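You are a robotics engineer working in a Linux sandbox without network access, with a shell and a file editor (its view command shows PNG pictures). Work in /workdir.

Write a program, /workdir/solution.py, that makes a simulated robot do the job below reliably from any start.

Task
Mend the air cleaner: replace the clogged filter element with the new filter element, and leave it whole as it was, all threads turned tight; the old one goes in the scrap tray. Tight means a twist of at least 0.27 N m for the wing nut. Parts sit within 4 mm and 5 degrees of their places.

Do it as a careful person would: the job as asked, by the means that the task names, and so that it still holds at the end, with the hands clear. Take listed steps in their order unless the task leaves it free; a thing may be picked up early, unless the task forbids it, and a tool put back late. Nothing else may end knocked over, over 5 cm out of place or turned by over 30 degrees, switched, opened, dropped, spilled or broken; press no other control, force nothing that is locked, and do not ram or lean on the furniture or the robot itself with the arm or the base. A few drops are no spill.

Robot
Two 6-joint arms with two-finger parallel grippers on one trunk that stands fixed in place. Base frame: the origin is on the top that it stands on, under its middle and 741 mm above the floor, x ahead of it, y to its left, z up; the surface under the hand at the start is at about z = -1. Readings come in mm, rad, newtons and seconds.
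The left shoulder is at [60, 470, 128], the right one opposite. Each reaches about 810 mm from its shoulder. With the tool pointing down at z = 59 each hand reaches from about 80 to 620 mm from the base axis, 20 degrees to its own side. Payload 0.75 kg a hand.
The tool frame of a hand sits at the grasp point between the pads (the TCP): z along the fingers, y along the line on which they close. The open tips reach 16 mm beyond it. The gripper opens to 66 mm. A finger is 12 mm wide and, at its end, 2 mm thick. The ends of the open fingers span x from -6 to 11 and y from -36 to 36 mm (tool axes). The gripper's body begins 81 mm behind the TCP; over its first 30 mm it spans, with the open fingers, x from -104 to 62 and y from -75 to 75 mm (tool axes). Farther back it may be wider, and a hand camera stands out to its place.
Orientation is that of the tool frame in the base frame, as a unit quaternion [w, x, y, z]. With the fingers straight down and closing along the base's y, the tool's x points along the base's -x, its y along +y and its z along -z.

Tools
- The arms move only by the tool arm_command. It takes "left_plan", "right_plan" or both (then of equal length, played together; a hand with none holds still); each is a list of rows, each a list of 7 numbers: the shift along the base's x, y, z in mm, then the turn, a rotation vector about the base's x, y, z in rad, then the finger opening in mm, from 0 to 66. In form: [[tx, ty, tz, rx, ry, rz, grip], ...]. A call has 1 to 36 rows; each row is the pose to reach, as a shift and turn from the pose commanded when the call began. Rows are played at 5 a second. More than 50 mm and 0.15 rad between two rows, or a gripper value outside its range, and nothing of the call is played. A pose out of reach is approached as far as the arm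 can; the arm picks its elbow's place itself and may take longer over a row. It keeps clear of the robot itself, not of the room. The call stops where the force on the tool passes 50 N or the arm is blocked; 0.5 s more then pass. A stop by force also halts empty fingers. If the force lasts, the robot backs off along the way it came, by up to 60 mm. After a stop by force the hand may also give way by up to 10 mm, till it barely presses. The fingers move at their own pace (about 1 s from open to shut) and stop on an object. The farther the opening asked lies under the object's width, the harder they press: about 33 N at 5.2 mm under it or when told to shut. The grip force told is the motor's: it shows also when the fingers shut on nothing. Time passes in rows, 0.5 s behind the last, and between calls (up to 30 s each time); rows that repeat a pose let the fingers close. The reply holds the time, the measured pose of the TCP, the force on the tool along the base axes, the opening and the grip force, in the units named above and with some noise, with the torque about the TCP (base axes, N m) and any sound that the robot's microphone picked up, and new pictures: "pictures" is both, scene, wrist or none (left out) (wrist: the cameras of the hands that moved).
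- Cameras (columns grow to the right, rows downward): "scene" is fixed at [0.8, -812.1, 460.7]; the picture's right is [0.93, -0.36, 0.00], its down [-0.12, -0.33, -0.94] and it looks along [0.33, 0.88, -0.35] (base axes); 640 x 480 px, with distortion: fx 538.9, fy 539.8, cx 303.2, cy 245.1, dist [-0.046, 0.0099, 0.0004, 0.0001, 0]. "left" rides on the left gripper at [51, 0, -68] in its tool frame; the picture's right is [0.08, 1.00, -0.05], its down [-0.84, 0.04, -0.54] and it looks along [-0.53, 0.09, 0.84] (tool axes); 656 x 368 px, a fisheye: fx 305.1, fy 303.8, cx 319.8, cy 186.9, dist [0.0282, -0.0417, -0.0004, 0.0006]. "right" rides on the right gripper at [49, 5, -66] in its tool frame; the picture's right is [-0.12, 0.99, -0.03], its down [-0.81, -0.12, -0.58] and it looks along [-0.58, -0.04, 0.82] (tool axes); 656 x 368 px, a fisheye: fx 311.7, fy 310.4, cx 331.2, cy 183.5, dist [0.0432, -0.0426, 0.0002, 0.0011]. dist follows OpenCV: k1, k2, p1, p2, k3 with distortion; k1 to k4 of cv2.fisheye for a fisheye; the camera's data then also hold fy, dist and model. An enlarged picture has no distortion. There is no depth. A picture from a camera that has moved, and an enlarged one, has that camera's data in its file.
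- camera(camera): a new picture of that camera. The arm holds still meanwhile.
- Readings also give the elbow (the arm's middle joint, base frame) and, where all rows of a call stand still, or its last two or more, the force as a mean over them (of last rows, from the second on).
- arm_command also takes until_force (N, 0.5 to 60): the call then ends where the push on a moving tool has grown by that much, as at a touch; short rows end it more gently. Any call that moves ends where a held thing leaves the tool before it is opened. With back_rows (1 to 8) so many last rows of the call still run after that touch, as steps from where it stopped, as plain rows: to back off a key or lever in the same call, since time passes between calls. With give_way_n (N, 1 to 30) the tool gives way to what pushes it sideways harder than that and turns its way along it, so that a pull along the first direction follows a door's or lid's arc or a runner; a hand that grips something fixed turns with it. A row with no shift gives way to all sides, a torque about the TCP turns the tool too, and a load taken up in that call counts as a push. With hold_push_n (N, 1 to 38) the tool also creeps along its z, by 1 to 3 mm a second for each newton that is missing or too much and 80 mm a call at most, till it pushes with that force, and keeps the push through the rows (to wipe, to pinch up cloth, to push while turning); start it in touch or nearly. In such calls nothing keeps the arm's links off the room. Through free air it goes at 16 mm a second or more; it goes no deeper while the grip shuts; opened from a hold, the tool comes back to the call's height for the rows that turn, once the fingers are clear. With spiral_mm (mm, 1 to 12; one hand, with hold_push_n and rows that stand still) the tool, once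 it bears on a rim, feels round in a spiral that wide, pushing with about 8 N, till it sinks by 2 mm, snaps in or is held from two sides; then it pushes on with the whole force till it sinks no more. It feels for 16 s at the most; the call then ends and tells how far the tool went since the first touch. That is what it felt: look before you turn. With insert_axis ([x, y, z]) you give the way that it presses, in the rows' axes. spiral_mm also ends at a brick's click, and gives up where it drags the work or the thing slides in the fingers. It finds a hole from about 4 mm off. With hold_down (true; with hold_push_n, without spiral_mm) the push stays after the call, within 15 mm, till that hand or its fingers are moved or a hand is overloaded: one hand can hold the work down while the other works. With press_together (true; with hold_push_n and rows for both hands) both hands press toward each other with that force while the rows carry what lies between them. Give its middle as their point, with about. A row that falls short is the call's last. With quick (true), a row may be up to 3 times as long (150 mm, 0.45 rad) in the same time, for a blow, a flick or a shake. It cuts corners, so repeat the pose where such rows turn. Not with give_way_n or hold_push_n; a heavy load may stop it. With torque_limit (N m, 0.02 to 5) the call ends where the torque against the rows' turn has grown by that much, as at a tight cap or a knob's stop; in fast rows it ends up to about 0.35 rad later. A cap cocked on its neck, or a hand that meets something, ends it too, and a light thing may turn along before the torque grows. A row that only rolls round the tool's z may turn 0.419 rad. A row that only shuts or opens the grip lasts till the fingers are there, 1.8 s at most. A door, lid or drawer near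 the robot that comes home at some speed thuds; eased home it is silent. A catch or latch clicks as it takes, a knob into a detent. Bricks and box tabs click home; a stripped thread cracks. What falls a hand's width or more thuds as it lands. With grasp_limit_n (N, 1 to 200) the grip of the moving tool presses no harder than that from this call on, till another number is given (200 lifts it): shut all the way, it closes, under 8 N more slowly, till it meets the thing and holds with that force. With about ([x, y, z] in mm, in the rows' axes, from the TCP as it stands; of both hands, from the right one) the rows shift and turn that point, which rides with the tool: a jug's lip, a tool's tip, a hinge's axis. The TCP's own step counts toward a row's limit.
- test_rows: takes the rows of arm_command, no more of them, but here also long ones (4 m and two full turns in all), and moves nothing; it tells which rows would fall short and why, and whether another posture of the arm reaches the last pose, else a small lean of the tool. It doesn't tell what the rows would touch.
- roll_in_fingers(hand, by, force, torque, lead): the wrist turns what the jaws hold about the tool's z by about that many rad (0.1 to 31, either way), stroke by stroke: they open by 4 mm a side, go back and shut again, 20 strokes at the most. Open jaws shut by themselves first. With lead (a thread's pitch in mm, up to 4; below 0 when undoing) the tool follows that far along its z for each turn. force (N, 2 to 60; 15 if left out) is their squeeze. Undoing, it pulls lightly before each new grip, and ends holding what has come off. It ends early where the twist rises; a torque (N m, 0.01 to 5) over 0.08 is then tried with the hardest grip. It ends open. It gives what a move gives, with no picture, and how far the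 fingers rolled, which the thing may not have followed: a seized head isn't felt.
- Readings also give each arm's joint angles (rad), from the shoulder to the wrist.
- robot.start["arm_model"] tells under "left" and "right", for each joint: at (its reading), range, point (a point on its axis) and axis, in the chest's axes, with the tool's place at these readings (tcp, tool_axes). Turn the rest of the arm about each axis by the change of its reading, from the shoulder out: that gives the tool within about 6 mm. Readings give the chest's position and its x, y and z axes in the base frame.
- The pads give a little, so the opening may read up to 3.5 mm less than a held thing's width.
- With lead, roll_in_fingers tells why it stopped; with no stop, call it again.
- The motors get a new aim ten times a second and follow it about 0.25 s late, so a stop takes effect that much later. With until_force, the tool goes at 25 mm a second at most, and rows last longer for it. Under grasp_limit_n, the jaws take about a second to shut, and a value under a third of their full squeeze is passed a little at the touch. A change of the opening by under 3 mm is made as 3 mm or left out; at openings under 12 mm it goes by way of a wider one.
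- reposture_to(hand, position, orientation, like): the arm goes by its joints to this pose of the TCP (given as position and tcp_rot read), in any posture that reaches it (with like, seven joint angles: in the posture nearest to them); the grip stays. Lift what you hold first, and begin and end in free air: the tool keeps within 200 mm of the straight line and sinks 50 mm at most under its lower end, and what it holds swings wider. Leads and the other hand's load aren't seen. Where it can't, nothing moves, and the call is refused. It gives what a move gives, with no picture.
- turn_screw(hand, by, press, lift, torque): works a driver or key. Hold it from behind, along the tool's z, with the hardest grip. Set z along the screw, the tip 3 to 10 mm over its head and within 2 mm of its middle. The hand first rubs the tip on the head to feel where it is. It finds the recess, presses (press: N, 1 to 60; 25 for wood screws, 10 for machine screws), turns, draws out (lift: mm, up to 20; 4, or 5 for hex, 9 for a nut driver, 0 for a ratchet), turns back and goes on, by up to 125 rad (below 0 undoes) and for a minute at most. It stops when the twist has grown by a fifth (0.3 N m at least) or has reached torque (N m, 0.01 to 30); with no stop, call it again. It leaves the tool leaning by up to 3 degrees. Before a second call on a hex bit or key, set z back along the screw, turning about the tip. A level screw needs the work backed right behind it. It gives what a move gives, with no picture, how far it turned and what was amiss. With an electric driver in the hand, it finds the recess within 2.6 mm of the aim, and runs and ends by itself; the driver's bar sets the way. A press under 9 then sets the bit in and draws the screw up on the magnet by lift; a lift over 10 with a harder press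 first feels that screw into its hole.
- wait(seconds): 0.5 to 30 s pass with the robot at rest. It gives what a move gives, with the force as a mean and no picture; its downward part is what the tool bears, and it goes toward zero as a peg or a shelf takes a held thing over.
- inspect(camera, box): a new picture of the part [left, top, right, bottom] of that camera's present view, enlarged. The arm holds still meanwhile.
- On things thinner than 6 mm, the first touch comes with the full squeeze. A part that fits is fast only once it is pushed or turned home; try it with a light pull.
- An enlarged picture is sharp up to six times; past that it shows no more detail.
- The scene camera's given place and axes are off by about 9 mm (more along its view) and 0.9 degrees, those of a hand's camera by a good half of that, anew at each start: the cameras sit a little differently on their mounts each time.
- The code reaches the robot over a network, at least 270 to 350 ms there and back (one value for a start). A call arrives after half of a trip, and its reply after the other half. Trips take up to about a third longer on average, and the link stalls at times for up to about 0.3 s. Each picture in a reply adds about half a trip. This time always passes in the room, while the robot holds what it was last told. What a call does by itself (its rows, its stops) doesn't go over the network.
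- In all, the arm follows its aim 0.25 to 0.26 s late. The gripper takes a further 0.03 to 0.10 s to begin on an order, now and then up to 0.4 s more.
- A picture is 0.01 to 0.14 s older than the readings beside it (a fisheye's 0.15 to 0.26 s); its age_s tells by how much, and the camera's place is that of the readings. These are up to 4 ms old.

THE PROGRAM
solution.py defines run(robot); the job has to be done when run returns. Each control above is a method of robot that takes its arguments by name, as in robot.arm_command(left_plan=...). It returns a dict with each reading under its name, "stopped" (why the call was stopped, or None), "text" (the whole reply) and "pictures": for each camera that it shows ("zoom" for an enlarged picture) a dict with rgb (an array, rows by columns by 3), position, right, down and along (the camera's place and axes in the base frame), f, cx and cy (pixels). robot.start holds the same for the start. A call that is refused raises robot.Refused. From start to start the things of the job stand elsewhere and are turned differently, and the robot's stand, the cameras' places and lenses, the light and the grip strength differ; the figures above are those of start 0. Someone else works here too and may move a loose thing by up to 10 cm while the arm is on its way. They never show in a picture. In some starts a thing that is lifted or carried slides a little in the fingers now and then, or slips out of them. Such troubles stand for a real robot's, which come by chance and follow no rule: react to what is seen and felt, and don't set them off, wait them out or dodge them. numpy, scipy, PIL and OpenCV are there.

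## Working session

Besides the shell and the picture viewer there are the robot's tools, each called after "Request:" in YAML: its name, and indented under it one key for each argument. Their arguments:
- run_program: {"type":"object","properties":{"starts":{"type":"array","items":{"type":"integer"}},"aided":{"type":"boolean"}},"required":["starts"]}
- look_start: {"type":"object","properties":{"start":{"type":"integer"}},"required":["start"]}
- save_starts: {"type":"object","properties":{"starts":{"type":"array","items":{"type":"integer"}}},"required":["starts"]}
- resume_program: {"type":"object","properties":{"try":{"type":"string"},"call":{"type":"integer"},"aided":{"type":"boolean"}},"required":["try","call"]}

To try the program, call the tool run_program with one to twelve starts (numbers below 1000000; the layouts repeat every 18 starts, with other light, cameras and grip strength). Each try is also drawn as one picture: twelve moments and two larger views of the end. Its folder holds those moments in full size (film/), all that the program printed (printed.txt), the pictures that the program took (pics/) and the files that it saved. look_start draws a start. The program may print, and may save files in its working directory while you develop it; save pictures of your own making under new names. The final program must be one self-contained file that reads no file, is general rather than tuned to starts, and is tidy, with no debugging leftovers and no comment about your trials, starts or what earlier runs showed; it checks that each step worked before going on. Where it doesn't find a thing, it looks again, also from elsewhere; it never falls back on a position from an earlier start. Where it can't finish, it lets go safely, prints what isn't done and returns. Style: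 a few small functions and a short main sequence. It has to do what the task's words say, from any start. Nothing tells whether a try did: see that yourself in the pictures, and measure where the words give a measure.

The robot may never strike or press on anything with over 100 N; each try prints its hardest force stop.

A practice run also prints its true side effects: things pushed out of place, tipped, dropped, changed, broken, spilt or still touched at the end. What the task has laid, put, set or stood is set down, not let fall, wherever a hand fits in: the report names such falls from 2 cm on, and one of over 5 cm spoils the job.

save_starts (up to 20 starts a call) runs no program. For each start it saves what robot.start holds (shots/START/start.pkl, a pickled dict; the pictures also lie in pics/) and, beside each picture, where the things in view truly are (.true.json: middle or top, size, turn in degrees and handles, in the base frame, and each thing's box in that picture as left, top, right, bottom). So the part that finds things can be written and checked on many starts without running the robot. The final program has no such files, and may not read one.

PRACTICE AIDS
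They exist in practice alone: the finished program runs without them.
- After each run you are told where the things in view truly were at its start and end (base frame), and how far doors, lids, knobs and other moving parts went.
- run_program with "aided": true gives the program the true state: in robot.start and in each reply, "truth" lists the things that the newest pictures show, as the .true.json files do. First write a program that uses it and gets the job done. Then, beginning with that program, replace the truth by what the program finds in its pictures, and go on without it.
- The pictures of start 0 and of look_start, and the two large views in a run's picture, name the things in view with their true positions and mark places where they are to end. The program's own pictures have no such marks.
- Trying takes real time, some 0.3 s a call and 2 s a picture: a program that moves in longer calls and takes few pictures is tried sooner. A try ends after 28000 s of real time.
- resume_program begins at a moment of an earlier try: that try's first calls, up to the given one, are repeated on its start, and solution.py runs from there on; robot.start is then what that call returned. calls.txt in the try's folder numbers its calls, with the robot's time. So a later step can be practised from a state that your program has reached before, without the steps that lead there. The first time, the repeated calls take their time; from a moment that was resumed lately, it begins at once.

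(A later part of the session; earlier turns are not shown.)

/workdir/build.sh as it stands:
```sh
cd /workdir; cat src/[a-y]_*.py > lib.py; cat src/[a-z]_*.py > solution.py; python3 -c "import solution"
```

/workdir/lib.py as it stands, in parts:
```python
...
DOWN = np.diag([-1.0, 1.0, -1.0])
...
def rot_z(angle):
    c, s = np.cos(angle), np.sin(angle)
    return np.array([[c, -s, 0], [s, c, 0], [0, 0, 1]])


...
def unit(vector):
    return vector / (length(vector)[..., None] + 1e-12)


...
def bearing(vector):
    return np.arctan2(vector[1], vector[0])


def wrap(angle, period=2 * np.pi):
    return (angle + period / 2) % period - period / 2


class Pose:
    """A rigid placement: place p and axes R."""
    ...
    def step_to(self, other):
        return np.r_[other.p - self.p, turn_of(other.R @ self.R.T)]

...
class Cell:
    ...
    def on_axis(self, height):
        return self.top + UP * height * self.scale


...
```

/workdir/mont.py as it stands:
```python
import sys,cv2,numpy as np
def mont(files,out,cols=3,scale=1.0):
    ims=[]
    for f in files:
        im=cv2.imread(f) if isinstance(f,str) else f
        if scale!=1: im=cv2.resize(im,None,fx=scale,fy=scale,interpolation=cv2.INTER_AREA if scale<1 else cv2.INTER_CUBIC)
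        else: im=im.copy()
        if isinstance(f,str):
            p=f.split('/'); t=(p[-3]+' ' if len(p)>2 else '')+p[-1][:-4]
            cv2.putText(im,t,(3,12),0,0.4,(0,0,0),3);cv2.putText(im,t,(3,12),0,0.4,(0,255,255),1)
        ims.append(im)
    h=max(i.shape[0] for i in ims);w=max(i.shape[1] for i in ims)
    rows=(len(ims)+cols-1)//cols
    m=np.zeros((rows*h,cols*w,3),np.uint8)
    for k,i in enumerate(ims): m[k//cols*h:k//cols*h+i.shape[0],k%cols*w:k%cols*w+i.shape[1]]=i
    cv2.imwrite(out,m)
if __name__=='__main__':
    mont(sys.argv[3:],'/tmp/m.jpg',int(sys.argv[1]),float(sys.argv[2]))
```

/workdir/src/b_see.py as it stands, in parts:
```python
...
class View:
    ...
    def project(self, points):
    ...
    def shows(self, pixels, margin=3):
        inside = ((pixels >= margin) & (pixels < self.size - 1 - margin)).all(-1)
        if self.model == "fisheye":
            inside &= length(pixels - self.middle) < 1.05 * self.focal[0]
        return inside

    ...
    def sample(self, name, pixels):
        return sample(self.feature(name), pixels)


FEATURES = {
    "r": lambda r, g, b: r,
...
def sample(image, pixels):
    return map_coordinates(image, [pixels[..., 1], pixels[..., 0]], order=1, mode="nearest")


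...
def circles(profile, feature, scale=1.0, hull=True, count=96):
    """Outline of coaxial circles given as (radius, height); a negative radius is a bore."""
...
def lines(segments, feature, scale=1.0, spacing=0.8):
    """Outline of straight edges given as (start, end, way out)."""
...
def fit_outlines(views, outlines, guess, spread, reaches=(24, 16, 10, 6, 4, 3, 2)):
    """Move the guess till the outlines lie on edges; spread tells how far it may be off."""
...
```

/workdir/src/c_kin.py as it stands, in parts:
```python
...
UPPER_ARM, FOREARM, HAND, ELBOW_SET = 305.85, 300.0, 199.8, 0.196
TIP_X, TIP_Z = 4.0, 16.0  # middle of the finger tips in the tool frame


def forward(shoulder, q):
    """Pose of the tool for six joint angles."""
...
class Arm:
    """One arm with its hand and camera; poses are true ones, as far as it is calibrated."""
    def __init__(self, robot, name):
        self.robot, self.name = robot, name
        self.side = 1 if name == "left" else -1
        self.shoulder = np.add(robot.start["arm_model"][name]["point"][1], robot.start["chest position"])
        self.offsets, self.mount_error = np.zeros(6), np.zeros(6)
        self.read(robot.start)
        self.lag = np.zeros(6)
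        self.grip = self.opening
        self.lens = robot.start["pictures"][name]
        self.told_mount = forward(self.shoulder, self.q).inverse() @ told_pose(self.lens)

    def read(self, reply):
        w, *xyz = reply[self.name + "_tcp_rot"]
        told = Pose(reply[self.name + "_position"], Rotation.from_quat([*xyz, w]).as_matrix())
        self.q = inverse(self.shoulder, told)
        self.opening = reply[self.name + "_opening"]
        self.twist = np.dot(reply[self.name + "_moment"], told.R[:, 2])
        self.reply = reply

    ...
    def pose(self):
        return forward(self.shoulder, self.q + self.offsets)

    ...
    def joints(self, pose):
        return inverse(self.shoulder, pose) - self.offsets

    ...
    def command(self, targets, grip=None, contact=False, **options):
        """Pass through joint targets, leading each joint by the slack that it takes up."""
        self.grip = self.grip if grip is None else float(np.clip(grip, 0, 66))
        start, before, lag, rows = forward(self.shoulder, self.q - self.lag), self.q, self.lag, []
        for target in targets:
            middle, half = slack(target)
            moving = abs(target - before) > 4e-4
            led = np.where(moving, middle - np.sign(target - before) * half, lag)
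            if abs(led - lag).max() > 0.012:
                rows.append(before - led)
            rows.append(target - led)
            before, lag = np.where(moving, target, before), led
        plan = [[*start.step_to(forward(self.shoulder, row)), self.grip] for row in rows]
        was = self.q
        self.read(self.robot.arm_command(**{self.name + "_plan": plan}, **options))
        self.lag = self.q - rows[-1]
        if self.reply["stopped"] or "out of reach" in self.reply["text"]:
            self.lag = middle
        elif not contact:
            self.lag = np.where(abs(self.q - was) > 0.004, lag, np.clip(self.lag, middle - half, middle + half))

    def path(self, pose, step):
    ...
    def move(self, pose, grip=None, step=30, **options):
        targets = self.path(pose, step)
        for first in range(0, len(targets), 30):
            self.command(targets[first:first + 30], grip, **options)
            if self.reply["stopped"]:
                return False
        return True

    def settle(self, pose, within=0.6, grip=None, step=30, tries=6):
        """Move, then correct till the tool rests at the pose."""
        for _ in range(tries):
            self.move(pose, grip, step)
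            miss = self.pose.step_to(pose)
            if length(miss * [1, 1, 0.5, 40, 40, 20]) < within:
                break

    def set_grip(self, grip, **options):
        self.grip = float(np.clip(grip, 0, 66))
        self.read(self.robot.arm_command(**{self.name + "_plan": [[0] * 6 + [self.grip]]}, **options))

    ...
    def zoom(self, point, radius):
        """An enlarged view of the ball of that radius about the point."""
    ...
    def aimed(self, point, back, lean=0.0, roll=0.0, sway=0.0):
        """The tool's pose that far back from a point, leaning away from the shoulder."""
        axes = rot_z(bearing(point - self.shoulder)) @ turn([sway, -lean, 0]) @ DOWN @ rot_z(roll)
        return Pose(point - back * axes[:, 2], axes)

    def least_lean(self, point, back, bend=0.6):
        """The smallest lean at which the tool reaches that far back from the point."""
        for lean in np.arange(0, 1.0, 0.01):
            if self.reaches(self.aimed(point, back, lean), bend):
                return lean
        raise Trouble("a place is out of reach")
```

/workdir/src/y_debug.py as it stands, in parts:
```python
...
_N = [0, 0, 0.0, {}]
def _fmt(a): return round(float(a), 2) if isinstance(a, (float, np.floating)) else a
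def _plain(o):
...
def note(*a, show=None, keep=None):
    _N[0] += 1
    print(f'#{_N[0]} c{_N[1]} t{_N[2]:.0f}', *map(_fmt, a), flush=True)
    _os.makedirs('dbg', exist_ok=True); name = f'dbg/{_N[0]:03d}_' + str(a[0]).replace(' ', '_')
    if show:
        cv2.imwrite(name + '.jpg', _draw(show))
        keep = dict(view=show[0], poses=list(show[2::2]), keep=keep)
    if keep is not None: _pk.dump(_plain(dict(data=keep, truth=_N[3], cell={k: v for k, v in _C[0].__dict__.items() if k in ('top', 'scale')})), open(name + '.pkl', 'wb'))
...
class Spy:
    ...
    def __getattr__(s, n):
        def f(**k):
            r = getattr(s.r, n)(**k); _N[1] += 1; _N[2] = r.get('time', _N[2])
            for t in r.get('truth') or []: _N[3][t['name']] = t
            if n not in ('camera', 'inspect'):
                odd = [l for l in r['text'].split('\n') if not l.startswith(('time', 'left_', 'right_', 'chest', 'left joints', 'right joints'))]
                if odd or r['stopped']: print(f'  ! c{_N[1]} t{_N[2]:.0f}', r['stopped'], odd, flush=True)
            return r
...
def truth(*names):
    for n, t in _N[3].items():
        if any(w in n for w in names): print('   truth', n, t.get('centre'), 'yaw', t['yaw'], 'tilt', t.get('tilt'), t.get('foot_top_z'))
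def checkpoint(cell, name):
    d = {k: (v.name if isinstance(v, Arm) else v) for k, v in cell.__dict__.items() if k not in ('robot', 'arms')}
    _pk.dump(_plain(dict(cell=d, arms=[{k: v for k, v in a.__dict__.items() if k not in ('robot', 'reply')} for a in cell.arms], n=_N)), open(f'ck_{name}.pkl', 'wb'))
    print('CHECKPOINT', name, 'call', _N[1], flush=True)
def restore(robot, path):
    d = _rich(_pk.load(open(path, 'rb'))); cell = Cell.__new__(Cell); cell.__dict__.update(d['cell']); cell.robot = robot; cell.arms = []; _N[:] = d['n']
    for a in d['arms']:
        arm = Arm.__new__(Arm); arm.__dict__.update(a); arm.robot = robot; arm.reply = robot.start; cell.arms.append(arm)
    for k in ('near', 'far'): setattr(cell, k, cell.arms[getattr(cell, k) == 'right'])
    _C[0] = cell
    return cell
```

View /tmp/m.jpg

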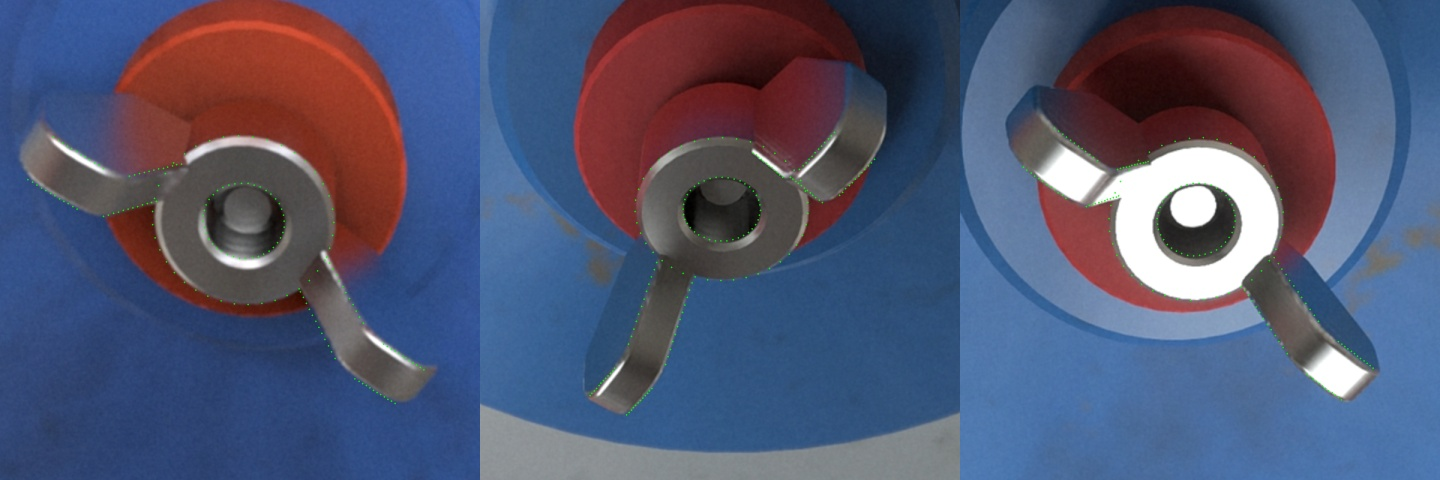

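```bash
cd /workdir && python3 - <<'E'
import re
p='src/c_kin.py'; s=open(p).read()
a=s.index('    def settle('); b=s.index('    def set_grip')
s=s[:a]+'''    def correct(self, pose, point=TIPS, flat=0.35, height=0.8, tries=8, **options):
        """Trim the pose with as few of the big joints as will do, since those stick the most."""
        allowed = np.array([flat, flat, height, 0.02, 0.02, 0.02])

        def frame(q):
            return forward(self.shoulder, q + self.offsets) @ Pose(point)

        for _ in range(tries):
            miss = frame(self.q).step_to(pose @ Pose(point)) / allowed
            note("  miss", miss * allowed * [1, 1, 1, 57, 57, 57], "lag", self.lag * 1000)
            if abs(miss).max() < 1:
                return True
            slopes = np.array([frame(self.q).step_to(frame(self.q + 1e-4 * e)) / allowed for e in np.eye(6)]).T
            for held in ([0, 1, 2], [0, 1], [1, 2], [1], []):
                free = slopes * ~np.isin(np.arange(6), held) * 1e4
                change = np.linalg.lstsq(free, miss, rcond=1e-9)[0]
                if abs(miss - free @ change).max() < 0.75:
                    break
            count = int(abs(change).max() / 0.03) + 1
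            self.command(np.linspace(self.q, self.q + change, count + 1)[1:], **options)
        return False

    def settle(self, pose, grip=None, step=30, **options):
        self.move(pose, grip, step)
        return self.correct(pose, **options)

'''+s[b:]
s=s.replace('''TIP_X, TIP_Z = 4.0, 16.0  # middle of the finger tips in the tool frame
''','''TIP_X, TIP_Z = 4.0, 16.0
TIPS = np.array([TIP_X, 0, TIP_Z])  # middle of the finger tips in the tool frame
''')
s=s.replace('''            led = np.where(moving, middle - np.sign(target - before) * half, lag)
''','''            resting = np.clip(lag, middle - half + 0.001, middle + half - 0.001)
            led = np.where(moving, middle - np.sign(target - before) * half, resting)
''')
open(p,'w').write(s)
p='src/y_debug.py'; s=open(p).read()
s=s.replace("def _fmt(a)","def _log(*a, **k):\n    with open('log.txt', 'a') as f: print(*a, file=f)\ndef _fmt(a)")
s=s.replace("    print(f'#","    _log(f'#").replace(": print(f'  !",": _log(f'  !").replace(": print('   truth'",": _log('   truth'").replace("    print('CHECK","    _log('CHECK")
open(p,'w').write(s)
p='src/b_see.py'; s=open(p).read()
s=s.replace('''FEATURES = {''','''def grain(*channels):
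    """The way that edges run, as a complex number of twice their normal's angle; 0 where plain."""
    slopes = [cv2.GaussianBlur(np.log(c + 15), (0, 0), 2) for c in channels]
    slopes = [cv2.Sobel(c, -1, 1, 0) + 1j * cv2.Sobel(c, -1, 0, 1) for c in slopes]
    return sum(s ** 2 for s in slopes) / (sum(abs(s) ** 2 for s in slopes) + 0.012)


FEATURES = {
    "grain": grain,''')
s+='''

def best_poses(views, outlines, turns, places, count=1):
    """Of all turns at all places, those where the outlines run along edges best, with their scores."""
    points, along = np.vstack([o.points for o in outlines]), np.vstack([o.along for o in outlines])
    scores = np.zeros((len(turns), len(places)))
    for view in views:
        for score, axes in zip(scores, turns):
            spots = places[:, None] + points @ axes.T
            pixels = view.project(spots)
            way = unit(view.project(spots + 0.01 * along @ axes.T) - pixels) @ [1j, -1]
            score += (view.sample("grain", pixels) / way ** 2 * view.shows(pixels)).real.mean(1) / len(views)
    best = zip(*np.unravel_index(np.argsort(-scores, None)[:count], scores.shape))
    return [(Pose(places[j], turns[i]), scores[i, j]) for i, j in best]
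'''
open(p,'w').write(s)
p='src/d_find.py'; s=open(p).read()
s+='''

def nut_outlines(scale):
    ridge = [((6.2, 9.5), (9.3, 16.3)), ((10.5, 17.5), (15, 17.5))]
    edges = [((end * a[0], y, a[1]), (end * b[0], y, b[1]), (0, y, 0))
             for end in (1, -1) for y in (1.7, -1.7) for a, b in ridge]
    return [circles([(6.5, 8.4), (-2.94, 8.1)], None, scale, False, 28), lines(edges, None, scale)]


def box(middle, half, step):
    """Places on a grid about the middle."""
    ticks = [np.arange(-(h // step), h // step + 1) * step for h in half]
    return middle + np.stack(np.meshgrid(*ticks), -1).reshape(-1, 3)


def find_upright_nut(views, scale, places):
    outlines = nut_outlines(scale)
    (guess, score), = best_poses(views, outlines, [rot_z(a) for a in np.arange(0, np.pi, 0.07)], places)
    fit = fit_outlines(views, outlines, guess, [0.5, 0.5, 0.5, 0.003, 0.003, 0.1], (6, 4, 3, 2))
    note("nut", score, fit.match, fit.pose.p, np.degrees(fit.pose.yaw), show=(views[0], outlines, fit.pose))
    return fit.pose, score
'''
open(p,'w').write(s)
E
cat > src/z_main.py <<'E'
def run(robot):
    import os
    s=os.getcwd().split('start')[-1].split('_')[0]
    cell = restore(Spy(robot),f'/workdir/runs/007_start{s}/ck_cal.pkl')
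    arm=cell.near
    for back,roll in ((45,0),(30,0.5),(36,2),(25,1),(28,1)):
        p=cell.on_axis(25); T=arm.aimed(p,back,arm.least_lean(p,45,0.75),roll)
        note('go',back,roll); arm.settle(T,45)
    nut,sc=find_upright_nut([arm.zoom(cell.on_axis(18),32)],cell.scale,box(cell.on_axis(9),(0.6,0.6,3),0.6)); truth('nut')
    if s=='5': return
    yaw=min((nut.yaw+k*np.pi for k in (0,1)),key=lambda a: abs(arm.joints(Pose(p,rot_z(a)@DOWN))[5]-1.2))
    def at(h,yaw,x=TIP_X): 
        R=rot_z(yaw)@DOWN; return Pose(cell.on_axis(8+h)-R@[x,0,TIP_Z],R)
    arm.settle(at(20,yaw),30); arm.settle(at(11.5,yaw),30,step=5)
    arm.set_grip(0,grasp_limit_n=10); note('wing level',arm.opening,arm.reply[arm.name+'_gripper_force'],show=(arm.zoom(cell.on_axis(18),32),)); truth('nut')
    arm.set_grip(30); arm.settle(at(2,yaw),30,step=5); note('around',show=(arm.zoom(cell.on_axis(18),32),))
    checkpoint(cell,'around')
    arm.set_grip(0,grasp_limit_n=200); note('hub level',arm.opening,arm.reply[arm.name+'_gripper_force'],arm.pose.step_to(at(2,yaw)),show=(arm.zoom(cell.on_axis(18),32),)); truth('nut')
    for i in range(1,9):
        arm.command([arm.joints(at(2,yaw+0.25*(i-1+f))) for f in (.33,.67,1)],contact=True)
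        note('turn',np.degrees(wrap(arm.pose.yaw+np.pi)),arm.opening,arm.twist,arm.reply[arm.name+'_wrist_force'],arm.pose.step_to(at(2,yaw+.25*i)),show=(arm.zoom(cell.on_axis(18),32),)); truth('nut')
E
sh build.sh
```

```text
(no output)
```

Request:
resume_program:
  try: "007_start13"
  call: 38
  aided: true

```text
start 13: the program ran to its end; ended at 171 s after 83 calls; force stops 0; side effects: ac nut is still touched; ac nut was turned back after it was tightened; picture: runs/008_start13/film.png
truly, at the start (base frame, mm): new filter element middle [291.0, 294.0, 13.0], turned -26.0 degrees; air cleaner lid middle [271.0, -44.0, 123.0], turned -101.0 degrees; sealing washer middle [271.0, -44.0, 142.0], turned -101.0 degrees; wing nut middle [271.0, -44.0, 158.0], turned -101.0 degrees; clogged filter element middle [271.0, -44.0, 94.0], turned -101.0 degrees; scrap top [155.0, -241.0, -6.0], turned -94.0 degrees; scrap tray middle [155.0, -241.0, 6.0], turned -94.0 degrees; air cleaner leaflet middle [500.0, -346.0, 129.0], turned -100.0 degrees
truly, at the end (base frame, mm): new filter element middle [291.0, 294.0, 13.0], turned -26.0 degrees; air cleaner lid middle [270.0, -45.0, 123.0], turned -100.0 degrees; sealing washer middle [270.0, -45.0, 142.0], turned -96.0 degrees; wing nut middle [271.0, -44.0, 158.0], turned -14.0 degrees; clogged filter element middle [271.0, -44.0, 94.0], turned -101.0 degrees; scrap top [155.0, -241.0, -6.0], turned -94.0 degrees; scrap tray middle [155.0, -241.0, 6.0], turned -94.0 degrees; air cleaner leaflet middle [500.0, -346.0, 129.0], turned -100.0 degrees
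```

```bash
cd /workdir && cut -c1-170 runs/008_start13/log.txt; python3 mont.py 4 0.5 runs/008_start13/dbg/*.jpg
```

```text
#19 c38 t72 go 45 0
#20 c39 t75   miss [ 0.07  0.09  0.6  -0.01 -0.34 -0.31] lag [ 2.5   4.99 14.   -2.8  -4.   -3.  ]
#21 c39 t75 go 30 0.5
#22 c40 t77   miss [-0.43 -0.37 -1.25 -0.1   0.39  0.23] lag [-2.5  43.59 -1.    2.8   4.   -3.  ]
#23 c41 t78   miss [ 0.6  -0.9  -0.46 -0.17  0.25  0.13] lag [-0.34 42.38 -1.   -1.06  2.63  3.  ]
#24 c42 t80   miss [ 1.37  1.17  0.45  0.41 -0.03 -0.27] lag [-0.65 43.11  2.04  2.8  -4.    3.  ]
#25 c43 t81   miss [-0.99 -0.56  0.57 -0.03  0.54  0.13] lag [-1.07 43.14  1.37  2.8   4.   -3.  ]
#26 c44 t82   miss [ 0.08 -0.77  0.74 -0.06  0.29 -0.01] lag [-0.75 42.67  1.85 -2.8  -4.    3.  ]
#27 c45 t83   miss [ 0.84  0.85  1.06  0.37  0.08 -0.12] lag [-0.75 42.63 14.    2.8  -4.    0.05]
#28 c46 t84   miss [-0.57 -0.04 -2.13 -0.03  0.54  0.12] lag [-0.78 40.57 14.    2.8   4.   -0.95]
#29 c47 t85   miss [ 0.19 -0.6   0.74 -0.17  0.25 -0.01] lag [-1.35 40.42 -1.   -2.8   4.    2.55]
#30 c48 t86 go 36 2
#31 c49 t90   miss [ 0.8  -0.91  1.88 -0.01 -0.43 -0.31] lag [ 0.77  5.99 14.   -2.8  -4.   -3.  ]
#32 c50 t91   miss [-1.81  0.56  1.97  0.26  0.19  0.3 ] lag [-0.08  5.01 14.    2.8  -4.   -3.  ]
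#33 c51 t92   miss [ 1.44 -0.18  0.9   0.15 -0.63  0.09] lag [ 0.47  7.43 14.   -2.8  -4.    3.  ]
#34 c52 t93   miss [-0.06 -0.16 -1.08  0.08 -0.22 -0.07] lag [ 0.27  7.13 14.    2.8  -1.2   1.78]
#35 c53 t94   miss [-0.38  0.94  1.28  0.49 -0.15 -0.06] lag [ 0.59  7.9  -1.    1.8   4.   -3.  ]
#36 c54 t96   miss [ 0.37  0.5  -1.66  0.29 -0.31 -0.07] lag [ 0.56  7.72 14.   -2.8  -4.   -3.  ]
#37 c55 t97   miss [-0.27 -1.24  0.47 -0.17 -0.23 -0.06] lag [-0.11  7.42 -1.    2.8   4.   -3.  ]
#38 c56 t98   miss [-0.73  0.26  1.86  0.28 -0.06  0.2 ] lag [ 0.46  7.18  0.    2.8  -4.   -3.  ]
#39 c57 t99 go 25 1
#40 c58 t102   miss [-0.31  0.23 -3.5  -0.66  0.25  0.22] lag [-2.5  43.58 -1.    2.8   4.    3.  ]
#41 c59 t103   miss [ 0.34 -0.41 -2.24 -0.87  0.01 -0.23] lag [-2.11 42.13 -1.   -2.8   4.    3.  ]
#42 c60 t104   miss [ 0.43  0.02  1.08 -0.64  0.02 -0.22] lag [-0.79 42.67 -1.    2.8   4.   -3.  ]
#43 c61 t105   miss [ 0.44  1.07  0.31 -0.41  0.04  0.12] lag [-0.86 41.68 14.    2.52 -4.   -3.  ]
#44 c62 t106   miss [-0.66 -0.99  0.18 -1.01  0.33  0.12] lag [-1.04 40.94 13.74 -2.8   4.    3.  ]
#45 c63 t107   miss [-0.53 -1.19  0.16 -1.    0.22  0.12] lag [-1.38 42.37 10.72 -1.74 -4.    3.  ]
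#46 c64 t108   miss [ 0.98  1.5   0.01 -0.29 -0.07  0.11] lag [-0.56 41.6  11.4  -2.66 -4.    3.  ]
#47 c65 t109   miss [-0.15  0.99 -0.16 -0.45  0.38 -0.22] lag [ 0.45 40.38 12.69  2.8   4.    3.  ]
#48 c66 t110 go 28 1
#49 c67 t112   miss [-1.62 -0.41  2.23 -0.08  0.18  0.1 ] lag [-2.5   4.98 14.    2.8  -4.   -3.  ]
#50 c68 t113   miss [ 1.52  0.15 -0.13  0.1  -0.6  -0.03] lag [-1.05  6.86 14.   -2.8  -4.    3.  ]
#51 c69 t114   miss [-1.31 -1.31 -0.49 -0.2   0.17  0.09] lag [-0.55  8.05  9.68  2.8   4.    3.  ]
#52 c70 t115   miss [ 0.45  0.41 -0.39  0.31 -0.35  0.08] lag [-0.82  9.15  8.41 -2.8  -4.    3.  ]
#53 c71 t116   miss [ 0.02 -0.02 -0.69  0.18 -0.25  0.08] lag [-0.93  9.18  7.32  2.8   4.    3.  ]
#54 c72 t116 nut 0.79 0.77 [275.33 -44.95 149.5 ] 79.39
   truth wing nut [271.0, -44.0, 158.0] yaw -101.0 tilt 0 [147.0, 168.0]
#55 c73 t119   miss [-1.11 -0.82  0.75 -0.1   0.13  0.11] lag [-2.28  5.1  -1.    0.61  4.    3.  ]
#56 c74 t120   miss [-0.49  0.5  -0.04  0.3   0.03 -0.22] lag [-0.82  6.47 13.35 -2.8  -4.    3.  ]
#57 c75 t122   miss [ 1.48 -0.8  -0.18  0.02 -0.53  0.11] lag [-0.87  7.78 10.42 -2.8   4.   -3.  ]
#58 c76 t122   miss [-1.25 -0.23 -0.54  0.14  0.2  -0.22] lag [-0.88  7.38  9.83  2.8  -0.05  3.  ]
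#59 c77 t124   miss [ 0.19 -0.58 -0.56  0.04 -0.2   0.11] lag [-1.13  7.43  9.66 -2.8  -4.   -3.  ]
#60 c78 t124   miss [ 0.3   1.26 -0.75  0.53 -0.23  0.02] lag [-1.09  7.4   9.25  1.33 -4.    3.  ]
#61 c79 t126   miss [-0.57 -1.32 -0.36 -0.11 -0.03  0.11] lag [-1.19  8.22 -1.   -2.21  4.    3.  ]
#62 c80 t127   miss [ 0.11  0.19 -0.86  0.28 -0.3   0.02] lag [-1.78  8.78 -1.   -0.41 -4.    2.87]
#63 c82 t129   miss [-0.66 -1.05 -0.02 -0.26  0.14 -0.08] lag [-1.7  43.93 -1.    2.73  4.   -3.  ]
#64 c83 t130   miss [ 0.24  0.62 -0.21  0.05 -0.05  0.4 ] lag [-1.66 40.86  2.77 -2.8  -4.   -3.  ]
#65 c84 t131   miss [-0.08 -0.57  1.38 -0.26  0.14 -0.32] lag [-0.67 39.98  2.77 -2.8   4.    3.  ]
#66 c85 t132   miss [ 0.57  0.28 -0.01 -0.1   0.12 -0.  ] lag [ 0.16 38.14 14.    2.7  -4.   -3.  ]
#67 c86 t133   miss [-0.51  0.76 -1.39  0.08  0.44 -0.01] lag [ 0.55 38.77 13.    2.8   4.   -1.81]
#68 c87 t135   miss [-0.51  0.08 -0.1  -0.17  0.37 -0.  ] lag [-0.14 38.23 -1.   -2.8   4.   -2.48]
#69 c88 t136   miss [ 0.98  0.69  1.49 -0.02  0.04 -0.08] lag [ 0.25 37.49  0.   -2.8  -4.   -2.85]
#70 c89 t137   miss [-0.06 -0.56 -2.31 -0.34  0.22 -0.01] lag [-0.39 38.57 14.    2.8  -3.   -3.  ]
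#71 c92 t141 wing level 0.0 0.0
   truth wing nut [271.0, -44.0, 158.0] yaw -101.0 tilt 0 [147.0, 168.0]
#72 c94 t144   miss [-0.49 -0.25 -2.12 -0.28 -0.19  0.28] lag [ 2.5   5.1  -1.   -2.8   4.   -0.26]
#73 c95 t145   miss [ 0.43 -0.49 -0.64 -0.38 -0.41 -0.28] lag [ 1.55  5.67 -1.   -2.8   4.    3.  ]
#74 c96 t146   miss [-0.49  0.55  0.28 -0.21 -0.27  0.04] lag [ 0.42  5.42 -1.    2.04  3.09 -3.  ]
#75 c97 t147   miss [-0.7   0.13  0.68 -0.28 -0.18  0.29] lag [ 0.71  6.48  0.69 -2.8   2.34  3.  ]
#76 c98 t148   miss [-0.24  0.99  0.67 -0.05 -0.43  0.04] lag [-0.17  7.32 14.   -2.8  -4.    3.  ]
#77 c99 t150   miss [ 1.29 -1.45 -0.06 -0.56 -0.72 -0.44] lag [ 1.21  8.39 14.   -2.8   2.8   3.  ]
#78 c100 t151   miss [-1.09  0.86 -0.61  0.13 -0.13  0.44] lag [ 1.1   9.58  9.29  2.8  -4.   -3.  ]
#79 c101 t152   miss [-0.28 -0.49 -0.43 -0.36 -0.26  0.28] lag [ 1.23  7.17 -1.   -2.8   4.    3.  ]
#80 c103 t153 around
CHECKPOINT around call 103
#81 c105 t154 hub level 13.7 30.7 [-0.47  0.71 -0.45 -0.   -0.01 -0.  ]
   truth wing nut [271.0, -44.0, 158.0] yaw -101.0 tilt 0 [147.0, 168.0]
#82 c107 t157 turn 92.8 14.4 0.26 [6.6, 11.5, 1.1] [-0.14 -0.82 -0.53 -0.01  0.01  0.02]
   truth wing nut [271.0, -44.0, 158.0] yaw -100.0 tilt 0 [147.0, 168.0]
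#83 c109 t159 turn 107.04 14.4 0.29 [7.8, 14.3, 4.3] [-0.13 -1.52 -0.24 -0.01  0.    0.02]
   truth wing nut [271.0, -44.0, 158.0] yaw -100.0 tilt 0 [147.0, 168.0]
#84 c111 t161 turn 121.38 14.8 0.25 [3.1, 6.9, -1.4] [ 0.38 -1.25 -0.42 -0.   -0.    0.02]
   truth wing nut [271.0, -44.0, 158.0] yaw -87.0 tilt 0 [147.0, 168.0]
#85 c113 t163 turn 136.69 14.4 0.06 [8.4, 18.4, 5.7] [ 0.63 -0.9  -0.51 -0.   -0.   -0.  ]
   truth wing nut [271.0, -44.0, 158.0] yaw -71.0 tilt 0 [147.0, 168.0]
#86 c115 t165 turn 150.96 14.4 0.01 [5.5, 10.9, 3.1] [ 0.65 -0.81 -0.49 -0.   -0.    0.  ]
   truth wing nut [271.0, -44.0, 158.0] yaw -57.0 tilt 0 [147.0, 168.0]
#87 c117 t167 turn 165.32 14.4 0.07 [6.3, 17.3, 4.2] [ 0.79 -0.54 -0.49 -0.   -0.    0.  ]
   truth wing nut [271.0, -44.0, 158.0] yaw -43.0 tilt 0 [147.0, 168.0]
#88 c119 t169 turn 179.65 14.4 0.05 [6.0, 13.6, 2.4] [ 0.87 -0.43 -0.66  0.   -0.    0.  ]
   truth wing nut [271.0, -44.0, 158.0] yaw -28.0 tilt 0 [147.0, 168.0]
#89 c121 t171 turn -166.17 14.4 0.08 [6.2, 13.0, 3.9] [ 1.09 -0.03 -0.56 -0.   -0.01  0.  ]
   truth wing nut [271.0, -44.0, 158.0] yaw -14.0 tilt 0 [147.0, 169.0]
```

View /tmp/m.jpg

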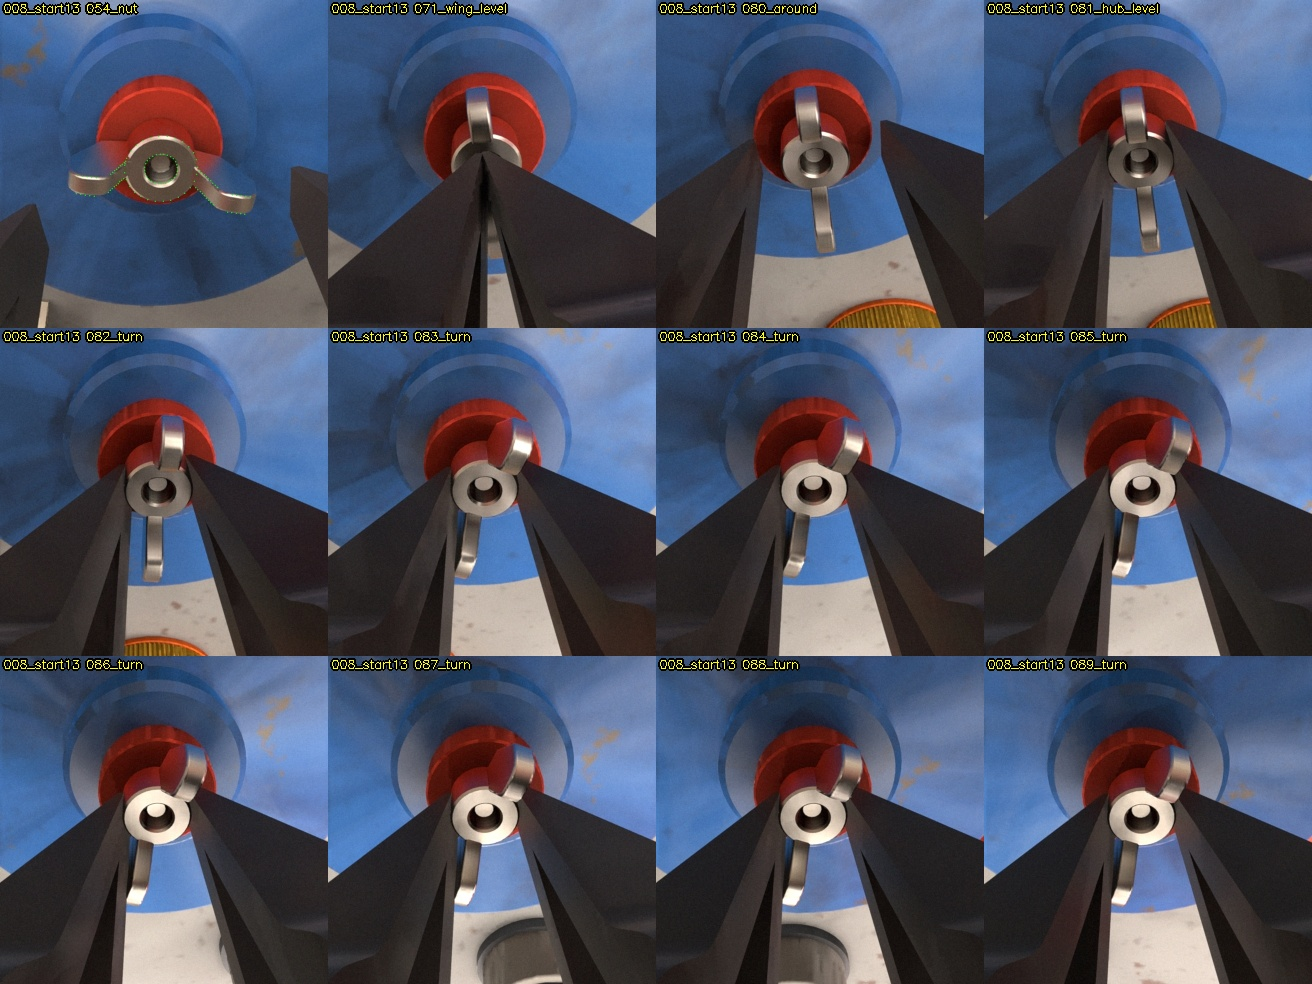

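```bash
cd /workdir && cat > src/z_main.py <<'E'
def run(robot):
    import os
    s=os.getcwd().split('start')[-1].split('_')[0]
    cell = restore(Spy(robot),f'/workdir/runs/007_start{s}/ck_cal.pkl')
    arm=cell.near
    p=cell.on_axis(25); arm.move(arm.aimed(p,70,0.1,0),45)
    def go(rows,**k):
        arm.read(cell.robot.arm_command(**{arm.name+'_plan':[list(r)+[45] for r in rows]},**k)); return np.r_[arm.q,forward(arm.shoulder,arm.q).p]
    L={}
    def jstep(dq,about=False,n=1):
        a=forward(arm.shoulder,q0); st=a.step_to(forward(arm.shoulder,q0+dq/2))-a.step_to(forward(arm.shoulder,q0-dq/2))
        if about: return go([np.r_[0,0,0,st[3:]]*(i+1)/n for i in range(n)],about=list(-HAND*a.R[:,2]))
        return go([st*(i+1)/n for i in range(n)])
    q0=arm.q-arm.lag
    w=np.array([0,0,0,.016,.02,.016])
    L['plain']=[jstep(w*(-1)**i) for i in range(24)]
    L['about']=[jstep(w*(-1)**i,True) for i in range(24)]
    L['slow']=[jstep(w*(-1)**i,n=10) for i in range(24)]
    for k in (1,2,4): L[f'step{k}']=[jstep(np.array([0,0,0,1,1,1])*k*1e-3*(1 if k!=4 else -1)) for i in range(20)]
    note('L',keep=L)
E
sh build.sh
```

```text
(no output)
```

Request:
resume_program:
  try: "007_start13"
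  call: 38

```text
start 13: the program ran to its end; ended at 254 s after 133 calls; force stops 0; side effects: none; picture: runs/009_start13/film.png
truly, at the start (base frame, mm): new filter element middle [291.0, 294.0, 13.0], turned -26.0 degrees; air cleaner lid middle [271.0, -44.0, 123.0], turned -101.0 degrees; sealing washer middle [271.0, -44.0, 142.0], turned -101.0 degrees; wing nut middle [271.0, -44.0, 158.0], turned -101.0 degrees; clogged filter element middle [271.0, -44.0, 94.0], turned -101.0 degrees; scrap top [155.0, -241.0, -6.0], turned -94.0 degrees; scrap tray middle [155.0, -241.0, 6.0], turned -94.0 degrees; air cleaner leaflet middle [500.0, -346.0, 129.0], turned -100.0 degrees
truly, at the end (base frame, mm): new filter element middle [291.0, 294.0, 13.0], turned -26.0 degrees; air cleaner lid middle [271.0, -44.0, 123.0], turned -101.0 degrees; sealing washer middle [271.0, -44.0, 142.0], turned -101.0 degrees; wing nut middle [271.0, -44.0, 158.0], turned -101.0 degrees; clogged filter element middle [271.0, -44.0, 94.0], turned -101.0 degrees; scrap top [155.0, -241.0, -6.0], turned -94.0 degrees; scrap tray middle [155.0, -241.0, 6.0], turned -94.0 degrees; air cleaner leaflet middle [500.0, -346.0, 129.0], turned -100.0 degrees
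```

```bash
cd /workdir && python3 - <<'E'
import pickle,glob,numpy as np
np.set_printoptions(precision=1,suppress=True,linewidth=200)
L=pickle.load(open(glob.glob('runs/009_start13/dbg/*_L.pkl')[0],'rb'))['data']
for k,v in L.items():
    v=np.array(v); q=(v[:,:6]-v[0,:6])*1000; print(k,'main range',np.ptp(q[:,:3],axis=0))
    for j in (3,4,5):
        if 'step' in k: print('  ',j,np.round(np.diff(q[:,j])/1.534).astype(int))
        else: print('  ',j,np.round(q[::2,j]/1.534).astype(int),np.round(q[1::2,j]/1.534).astype(int))
E
```

```text
plain main range [ 1.3  6.4 13.3]
   3 [ 0 -2  1  0 -1 -3 -5 -4 -3 -2 -4  1] [ -7  -7 -10 -10 -10  -6  -7  -6  -8  -8 -11  -7]
   4 [ 0  2 -2 -3 -2 -2 -1  2  1  1  4 -2] [ -9  -3  -7  -9  -5  -6  -4  -4 -10  -8  -4  -6]
   5 [ 0  0 -1 -2  0  1 -1  1 -3  2  0  1] [-5 -5 -6 -6 -6 -7 -4 -6 -7 -4 -3 -6]
about main range [2.1 3.5 9.1]
   3 [ 0  0  2  3  0 -1 -1  1  1  0  1  1] [ -6  -5  -9  -5  -9  -7  -7  -6 -10  -5  -9  -6]
   4 [ 0  0 -3 -4 -1  0  4 -1  2  3  1 -1] [-10 -11  -6  -3  -2  -6  -4  -4  -3  -7  -4  -3]
   5 [0 3 3 5 3 2 3 5 5 6 7 2] [-3 -4  0 -1 -4 -2  1  1  1  2 -3 -2]
slow main range [2.6 6.  9.3]
   3 [ 0  2 -2 -1 -3  0 -3 -3  0  0 -1  1] [ -6 -10  -8  -7  -6  -6  -9  -8  -9  -6  -6  -8]
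   4 [ 0 -2 -4 -2 -4 -6 -4 -5 -6 -4 -3  1] [-13 -13 -13  -5 -14 -14 -10  -9 -11 -14 -10  -9]
   5 [ 0  0 -1  0  1  2  2  0 -1  1 -1  0] [ -4  -6  -6  -4  -7 -10  -3  -5  -7  -7  -6  -8]
step1 main range [2.8 2.5 4.1]
   3 [ 0  1  0  0  5 -1  0  0  0  0  0  0  0  1  3  0  0  0  5]
   4 [ 0 -3  0  0  1 -1  4  0  0  0  0  0  0 -1  8  0  0  0  0]
   5 [0 0 0 0 4 0 0 0 0 0 5 0 0 1 1 0 0 0 2]
step2 main range [1.7 3.  6.5]
   3 [ 0  0  3 -1  5  1  0  0  0  8  0  0  0  0  3  2  1  0  4]
   4 [0 0 5 1 0 2 0 0 0 3 0 0 1 2 4 1 3 0 0]
   5 [ 0  3  1  1  3  1  0  0  5 -1  0  5  0  0  5  0  0  0  4]
step4 main range [ 2.8  5.1 19. ]
   3 [-4 -1 -6 -1 -2 -4  0 -4 -3 -2 -1 -3 -2 -5 -2 -4 -3 -2 -4]
   4 [  1  -2  -1  -4  -1  -1  -3   1 -11  -1  -3   0   0  -1  -2  -5  -2  -3  -3]
   5 [-5  0 -1 -5 -1 -3 -7  0 -5 -2  1 -3 -5  0 -5  2 -5 -5  0]
```

```bash
cd /workdir
python3 - <<'E'
p='src/c_kin.py'; s=open(p).read()
s=s.replace('''            resting = np.clip(lag, middle - half + 0.001, middle + half - 0.001)
''','''            inner = np.maximum(half - 0.007, 0)
            resting = np.clip(lag, middle - inner, middle + inner)
''')
s=s.replace('''            self.lag = middle
        elif not contact:
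            self.lag = np.where(abs(self.q - was) > 0.004, lag, np.clip(self.lag, middle - half, middle + half))
''','''            self.lag, self.doubt = middle, np.ones(6)
        elif not contact:
            moved = abs(self.q - was) > 0.008
            likely = np.where(moved, lag, np.clip(self.lag, middle - half, middle + half))
            self.lag += self.doubt * (likely - self.lag)
            self.doubt = np.maximum(self.doubt / (1 + moved * self.doubt), 0.25)
''')
s=s.replace("        self.lag = np.zeros(6)\n","        self.lag, self.doubt = np.zeros(6), np.ones(6)\n")
s=s.replace("flat=0.35, height=0.8, tries=8","flat=0.7, height=1.2, tries=8").replace(', "lag", self.lag * 1000)',')')
s=s.replace("abs(led - lag).max() > 0.012","abs(led - lag).max() > 0.02")
open(p,'w').write(s)
p='src/y_debug.py'; s=open(p).read()
s=s.replace("arm = Arm.__new__(Arm);","arm = Arm.__new__(Arm); arm.doubt = np.ones(6) / 2;")
open(p,'w').write(s)
E
cat > src/z_main.py <<'E'
HUB=np.array([TIP_X,0,TIP_Z-4])
def run(robot):
    import os
    s=os.getcwd().split('start')[-1].split('_')[0]
    cell = restore(Spy(robot),f'/workdir/runs/007_start{s}/ck_cal.pkl')
    arm=cell.near
    lean=arm.least_lean(cell.on_axis(20),HUB[2],0.45); note('lean',lean)
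    out=bearing(cell.top-arm.shoulder)
    def at(z,roll):
        p=np.r_[cell.top[:2],z+6]; return arm.aimed(p,0,max(lean,arm.least_lean(p,HUB[2],0.4)),roll)@Pose(-HUB)
    z=cell.on_axis(8)[2]; roll=1.5
    arm.move(at(z+45,roll),54); arm.move(at(z+25,roll),54)
    for k in range(12):
        nut,sc=find_upright_nut([arm.zoom(np.r_[cell.top[:2],z+12],32)],cell.scale,box(np.r_[cell.top[:2],z+1],(0,0,3),0.5)); truth('nut'); z=nut.p[2]
        roll=1.25+wrap(out-nut.yaw-1.25,np.pi)
        arm.settle(at(z,roll),54,step=8,point=HUB)
        arm.set_grip(0,grasp_limit_n=200 if k==0 else 15); note('grip',arm.opening,roll)
        rr=np.linspace(roll,-2.7,30)[1:]
        arm.command([arm.joints(at(z+(roll-r)*.3,r)) for r in rr[:15]],contact=True);arm.command([arm.joints(at(z+(roll-r)*.3,r)) for r in rr[15:]],contact=True)
        note('turned',arm.opening,arm.twist,arm.pose.step_to(at(z,-2.7)),show=(arm.zoom(cell.on_axis(18),32),)); truth('nut','lid')
        z0=arm.pose(HUB)[2]; P=arm.pose
        arm.move(at(z+14,-2.7),step=4,contact=True); rise=arm.pose(HUB)[2]-z0; note('pull',rise,arm.opening,arm.reply[arm.name+'_wrist_force'],show=(arm.zoom(cell.on_axis(18),32),)); truth('nut')
        if rise>7 and arm.opening>8: break
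        arm.move(P,step=6,contact=True); arm.set_grip(54)
    checkpoint(cell,'off')
    arm.move(at(z+40,-2.7),step=10); arm.move(at(z+40,0))
    note('stud',show=(arm.zoom(cell.on_axis(8),32),));  note('held',show=(arm.zoom(arm.pose(HUB),32),))
    checkpoint(cell,'up')
E
sh build.sh
```

```text
(no output)
```

Request:
resume_program:
  try: "007_start13"
  call: 38
  aided: true

```text
start 13: the program ran to its end; ended at 134 s after 31 calls; force stops 0; side effects: the hand isn't clear of ac nut; ac nut was turned back after it was tightened; picture: runs/010_start13/film.png
truly, at the start (base frame, mm): new filter element middle [291.0, 294.0, 13.0], turned -26.0 degrees; air cleaner lid middle [271.0, -44.0, 123.0], turned -101.0 degrees; sealing washer middle [271.0, -44.0, 142.0], turned -101.0 degrees; wing nut middle [271.0, -44.0, 158.0], turned -101.0 degrees; clogged filter element middle [271.0, -44.0, 94.0], turned -101.0 degrees; scrap top [155.0, -241.0, -6.0], turned -94.0 degrees; scrap tray middle [155.0, -241.0, 6.0], turned -94.0 degrees; air cleaner leaflet middle [500.0, -346.0, 129.0], turned -100.0 degrees
truly, at the end (base frame, mm): new filter element middle [291.0, 294.0, 13.0], turned -26.0 degrees; air cleaner lid middle [270.0, -45.0, 123.0], turned -100.0 degrees; sealing washer middle [270.0, -45.0, 142.0], turned -100.0 degrees; wing nut middle [271.0, -44.0, 158.0], turned -141.0 degrees; clogged filter element middle [271.0, -44.0, 94.0], turned -101.0 degrees; scrap top [155.0, -241.0, -6.0], turned -94.0 degrees; scrap tray middle [155.0, -241.0, 6.0], turned -94.0 degrees; air cleaner leaflet middle [500.0, -346.0, 129.0], turned -100.0 degrees
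```

```bash
cd /workdir && cut -c1-170 runs/010_start13/log.txt; python3 mont.py 5 0.4 runs/010_start13/dbg/*.jpg
```

```text
#19 c38 t72 lean 0.0
#20 c41 t79 nut 0.66 0.74 [275.12 -44.6  149.21] 79.21
   truth wing nut [271.0, -44.0, 158.0] yaw -101.0 tilt 0 [147.0, 168.0]
#21 c42 t83   miss [-0.14 -0.92  0.96 -0.11 -0.04  0.11]
#22 c43 t84   miss [ 0.2  -0.25  0.36  0.2  -0.22  0.02]
#23 c44 t86 grip 13.7 -0.28
#24 c47 t94 turned 14.4 0.1 [ 0.64  0.6  -1.45  0.    0.    0.01]
   truth air cleaner lid [270.0, -45.0, 123.0] yaw -100.0 tilt 0 [109.0, 137.0]
   truth wing nut [271.0, -44.0, 158.0] yaw 9.0 tilt 0 [147.0, 169.0]
#25 c49 t96 pull 0.42 14.4 [-10.2, -20.9, -10.6]
   truth wing nut [271.0, -44.0, 158.0] yaw 9.0 tilt 0 [147.0, 169.0]
#26 c52 t99 nut 0.71 0.62 [275.46 -45.29 149.05] 8.29
   truth wing nut [271.0, -44.0, 158.0] yaw 9.0 tilt 0 [147.0, 169.0]
#27 c53 t107   miss [-1.18 -0.56  2.05 -0.49  0.64  0.26]
#28 c54 t108   miss [-0.46 -0.86  1.94 -0.48  0.52  0.26]
#29 c55 t109   miss [ 0.5  -1.42  2.07 -0.39  0.76  0.03]
#30 c56 t110   miss [ 0.85 -1.22  2.05 -0.36  0.53  0.03]
#31 c57 t111   miss [ 0.21 -0.05  2.   -0.05  0.8   0.03]
#32 c58 t112   miss [-0.92  0.72  1.24  0.17  0.94 -0.09]
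#33 c59 t113   miss [-0.21  0.42  1.14  0.17  0.93 -0.09]
#34 c60 t115 grip 14.1 0.96
#35 c63 t123 turned 14.1 0.06 [-1.4  -0.9  -0.12  0.01 -0.    0.  ]
   truth air cleaner lid [270.0, -45.0, 123.0] yaw -100.0 tilt 0 [109.0, 137.0]
   truth wing nut [271.0, -44.0, 158.0] yaw -142.0 tilt 0 [148.0, 169.0]
#36 c65 t126 pull 7.03 14.1 [-0.7, -2.5, -17.0]
   truth wing nut [271.0, -44.0, 158.0] yaw -142.0 tilt 0 [148.0, 169.0]
CHECKPOINT off call 65
  ! c66 t128 stopped in row 3 (right hand): the held thing left the tool; the commanded pose is now the measured one ['stopped in row 3 (right hand): the held thing left 
#37 c68 t133 stud
#38 c69 t133 held
CHECKPOINT up call 69
```

View /tmp/m.jpg

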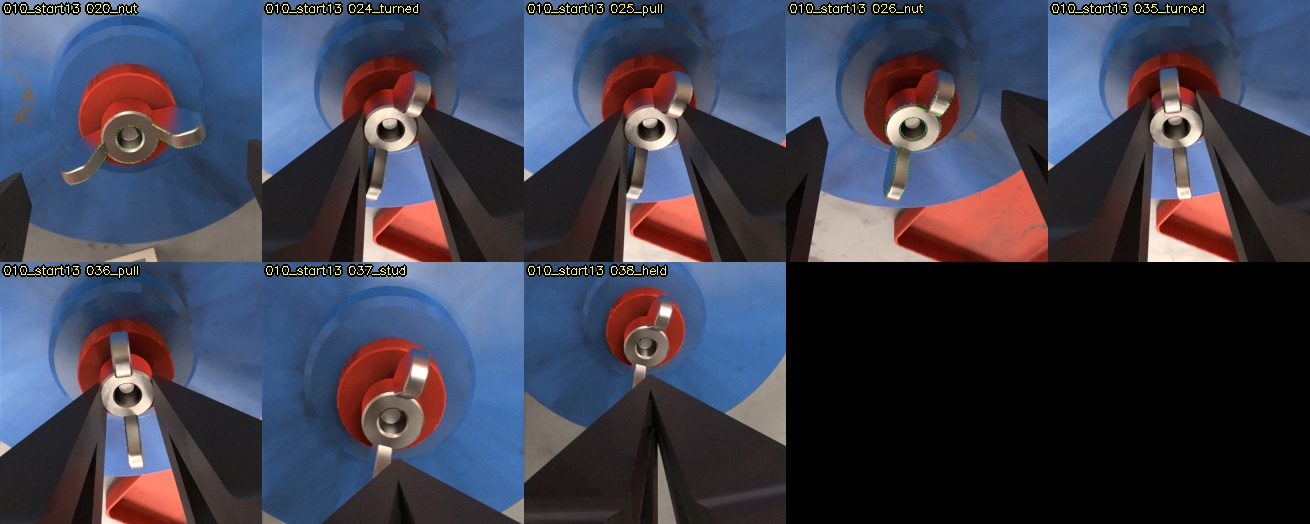

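```bash
cd /workdir && python3 - <<'E'
p='src/z_main.py'; s=open(p).read()
s=s.replace("grasp_limit_n=200 if k==0 else 15","grasp_limit_n=200").replace("at(z+14,-2.7),step=4","at(z+8,-2.7),step=3")
s=s.replace("if rise>7 and arm.opening>8: break","""nut,sc=find_upright_nut([arm.zoom(np.r_[cell.top[:2],z+12],32)],cell.scale,box(np.r_[cell.top[:2],z+4],(0.7,0.7,6),0.7))
        if nut.p[2]-z>4: break""").replace("range(12)","range(16)")
s=s.replace("; truth('nut','lid')","").replace(",show=(arm.zoom(cell.on_axis(18),32),)); truth('nut')",")").replace(",show=(arm.zoom(cell.on_axis(18),32),))",")")
open(p,'w').write(s)
E
sh build.sh
```

```text
(no output)
```

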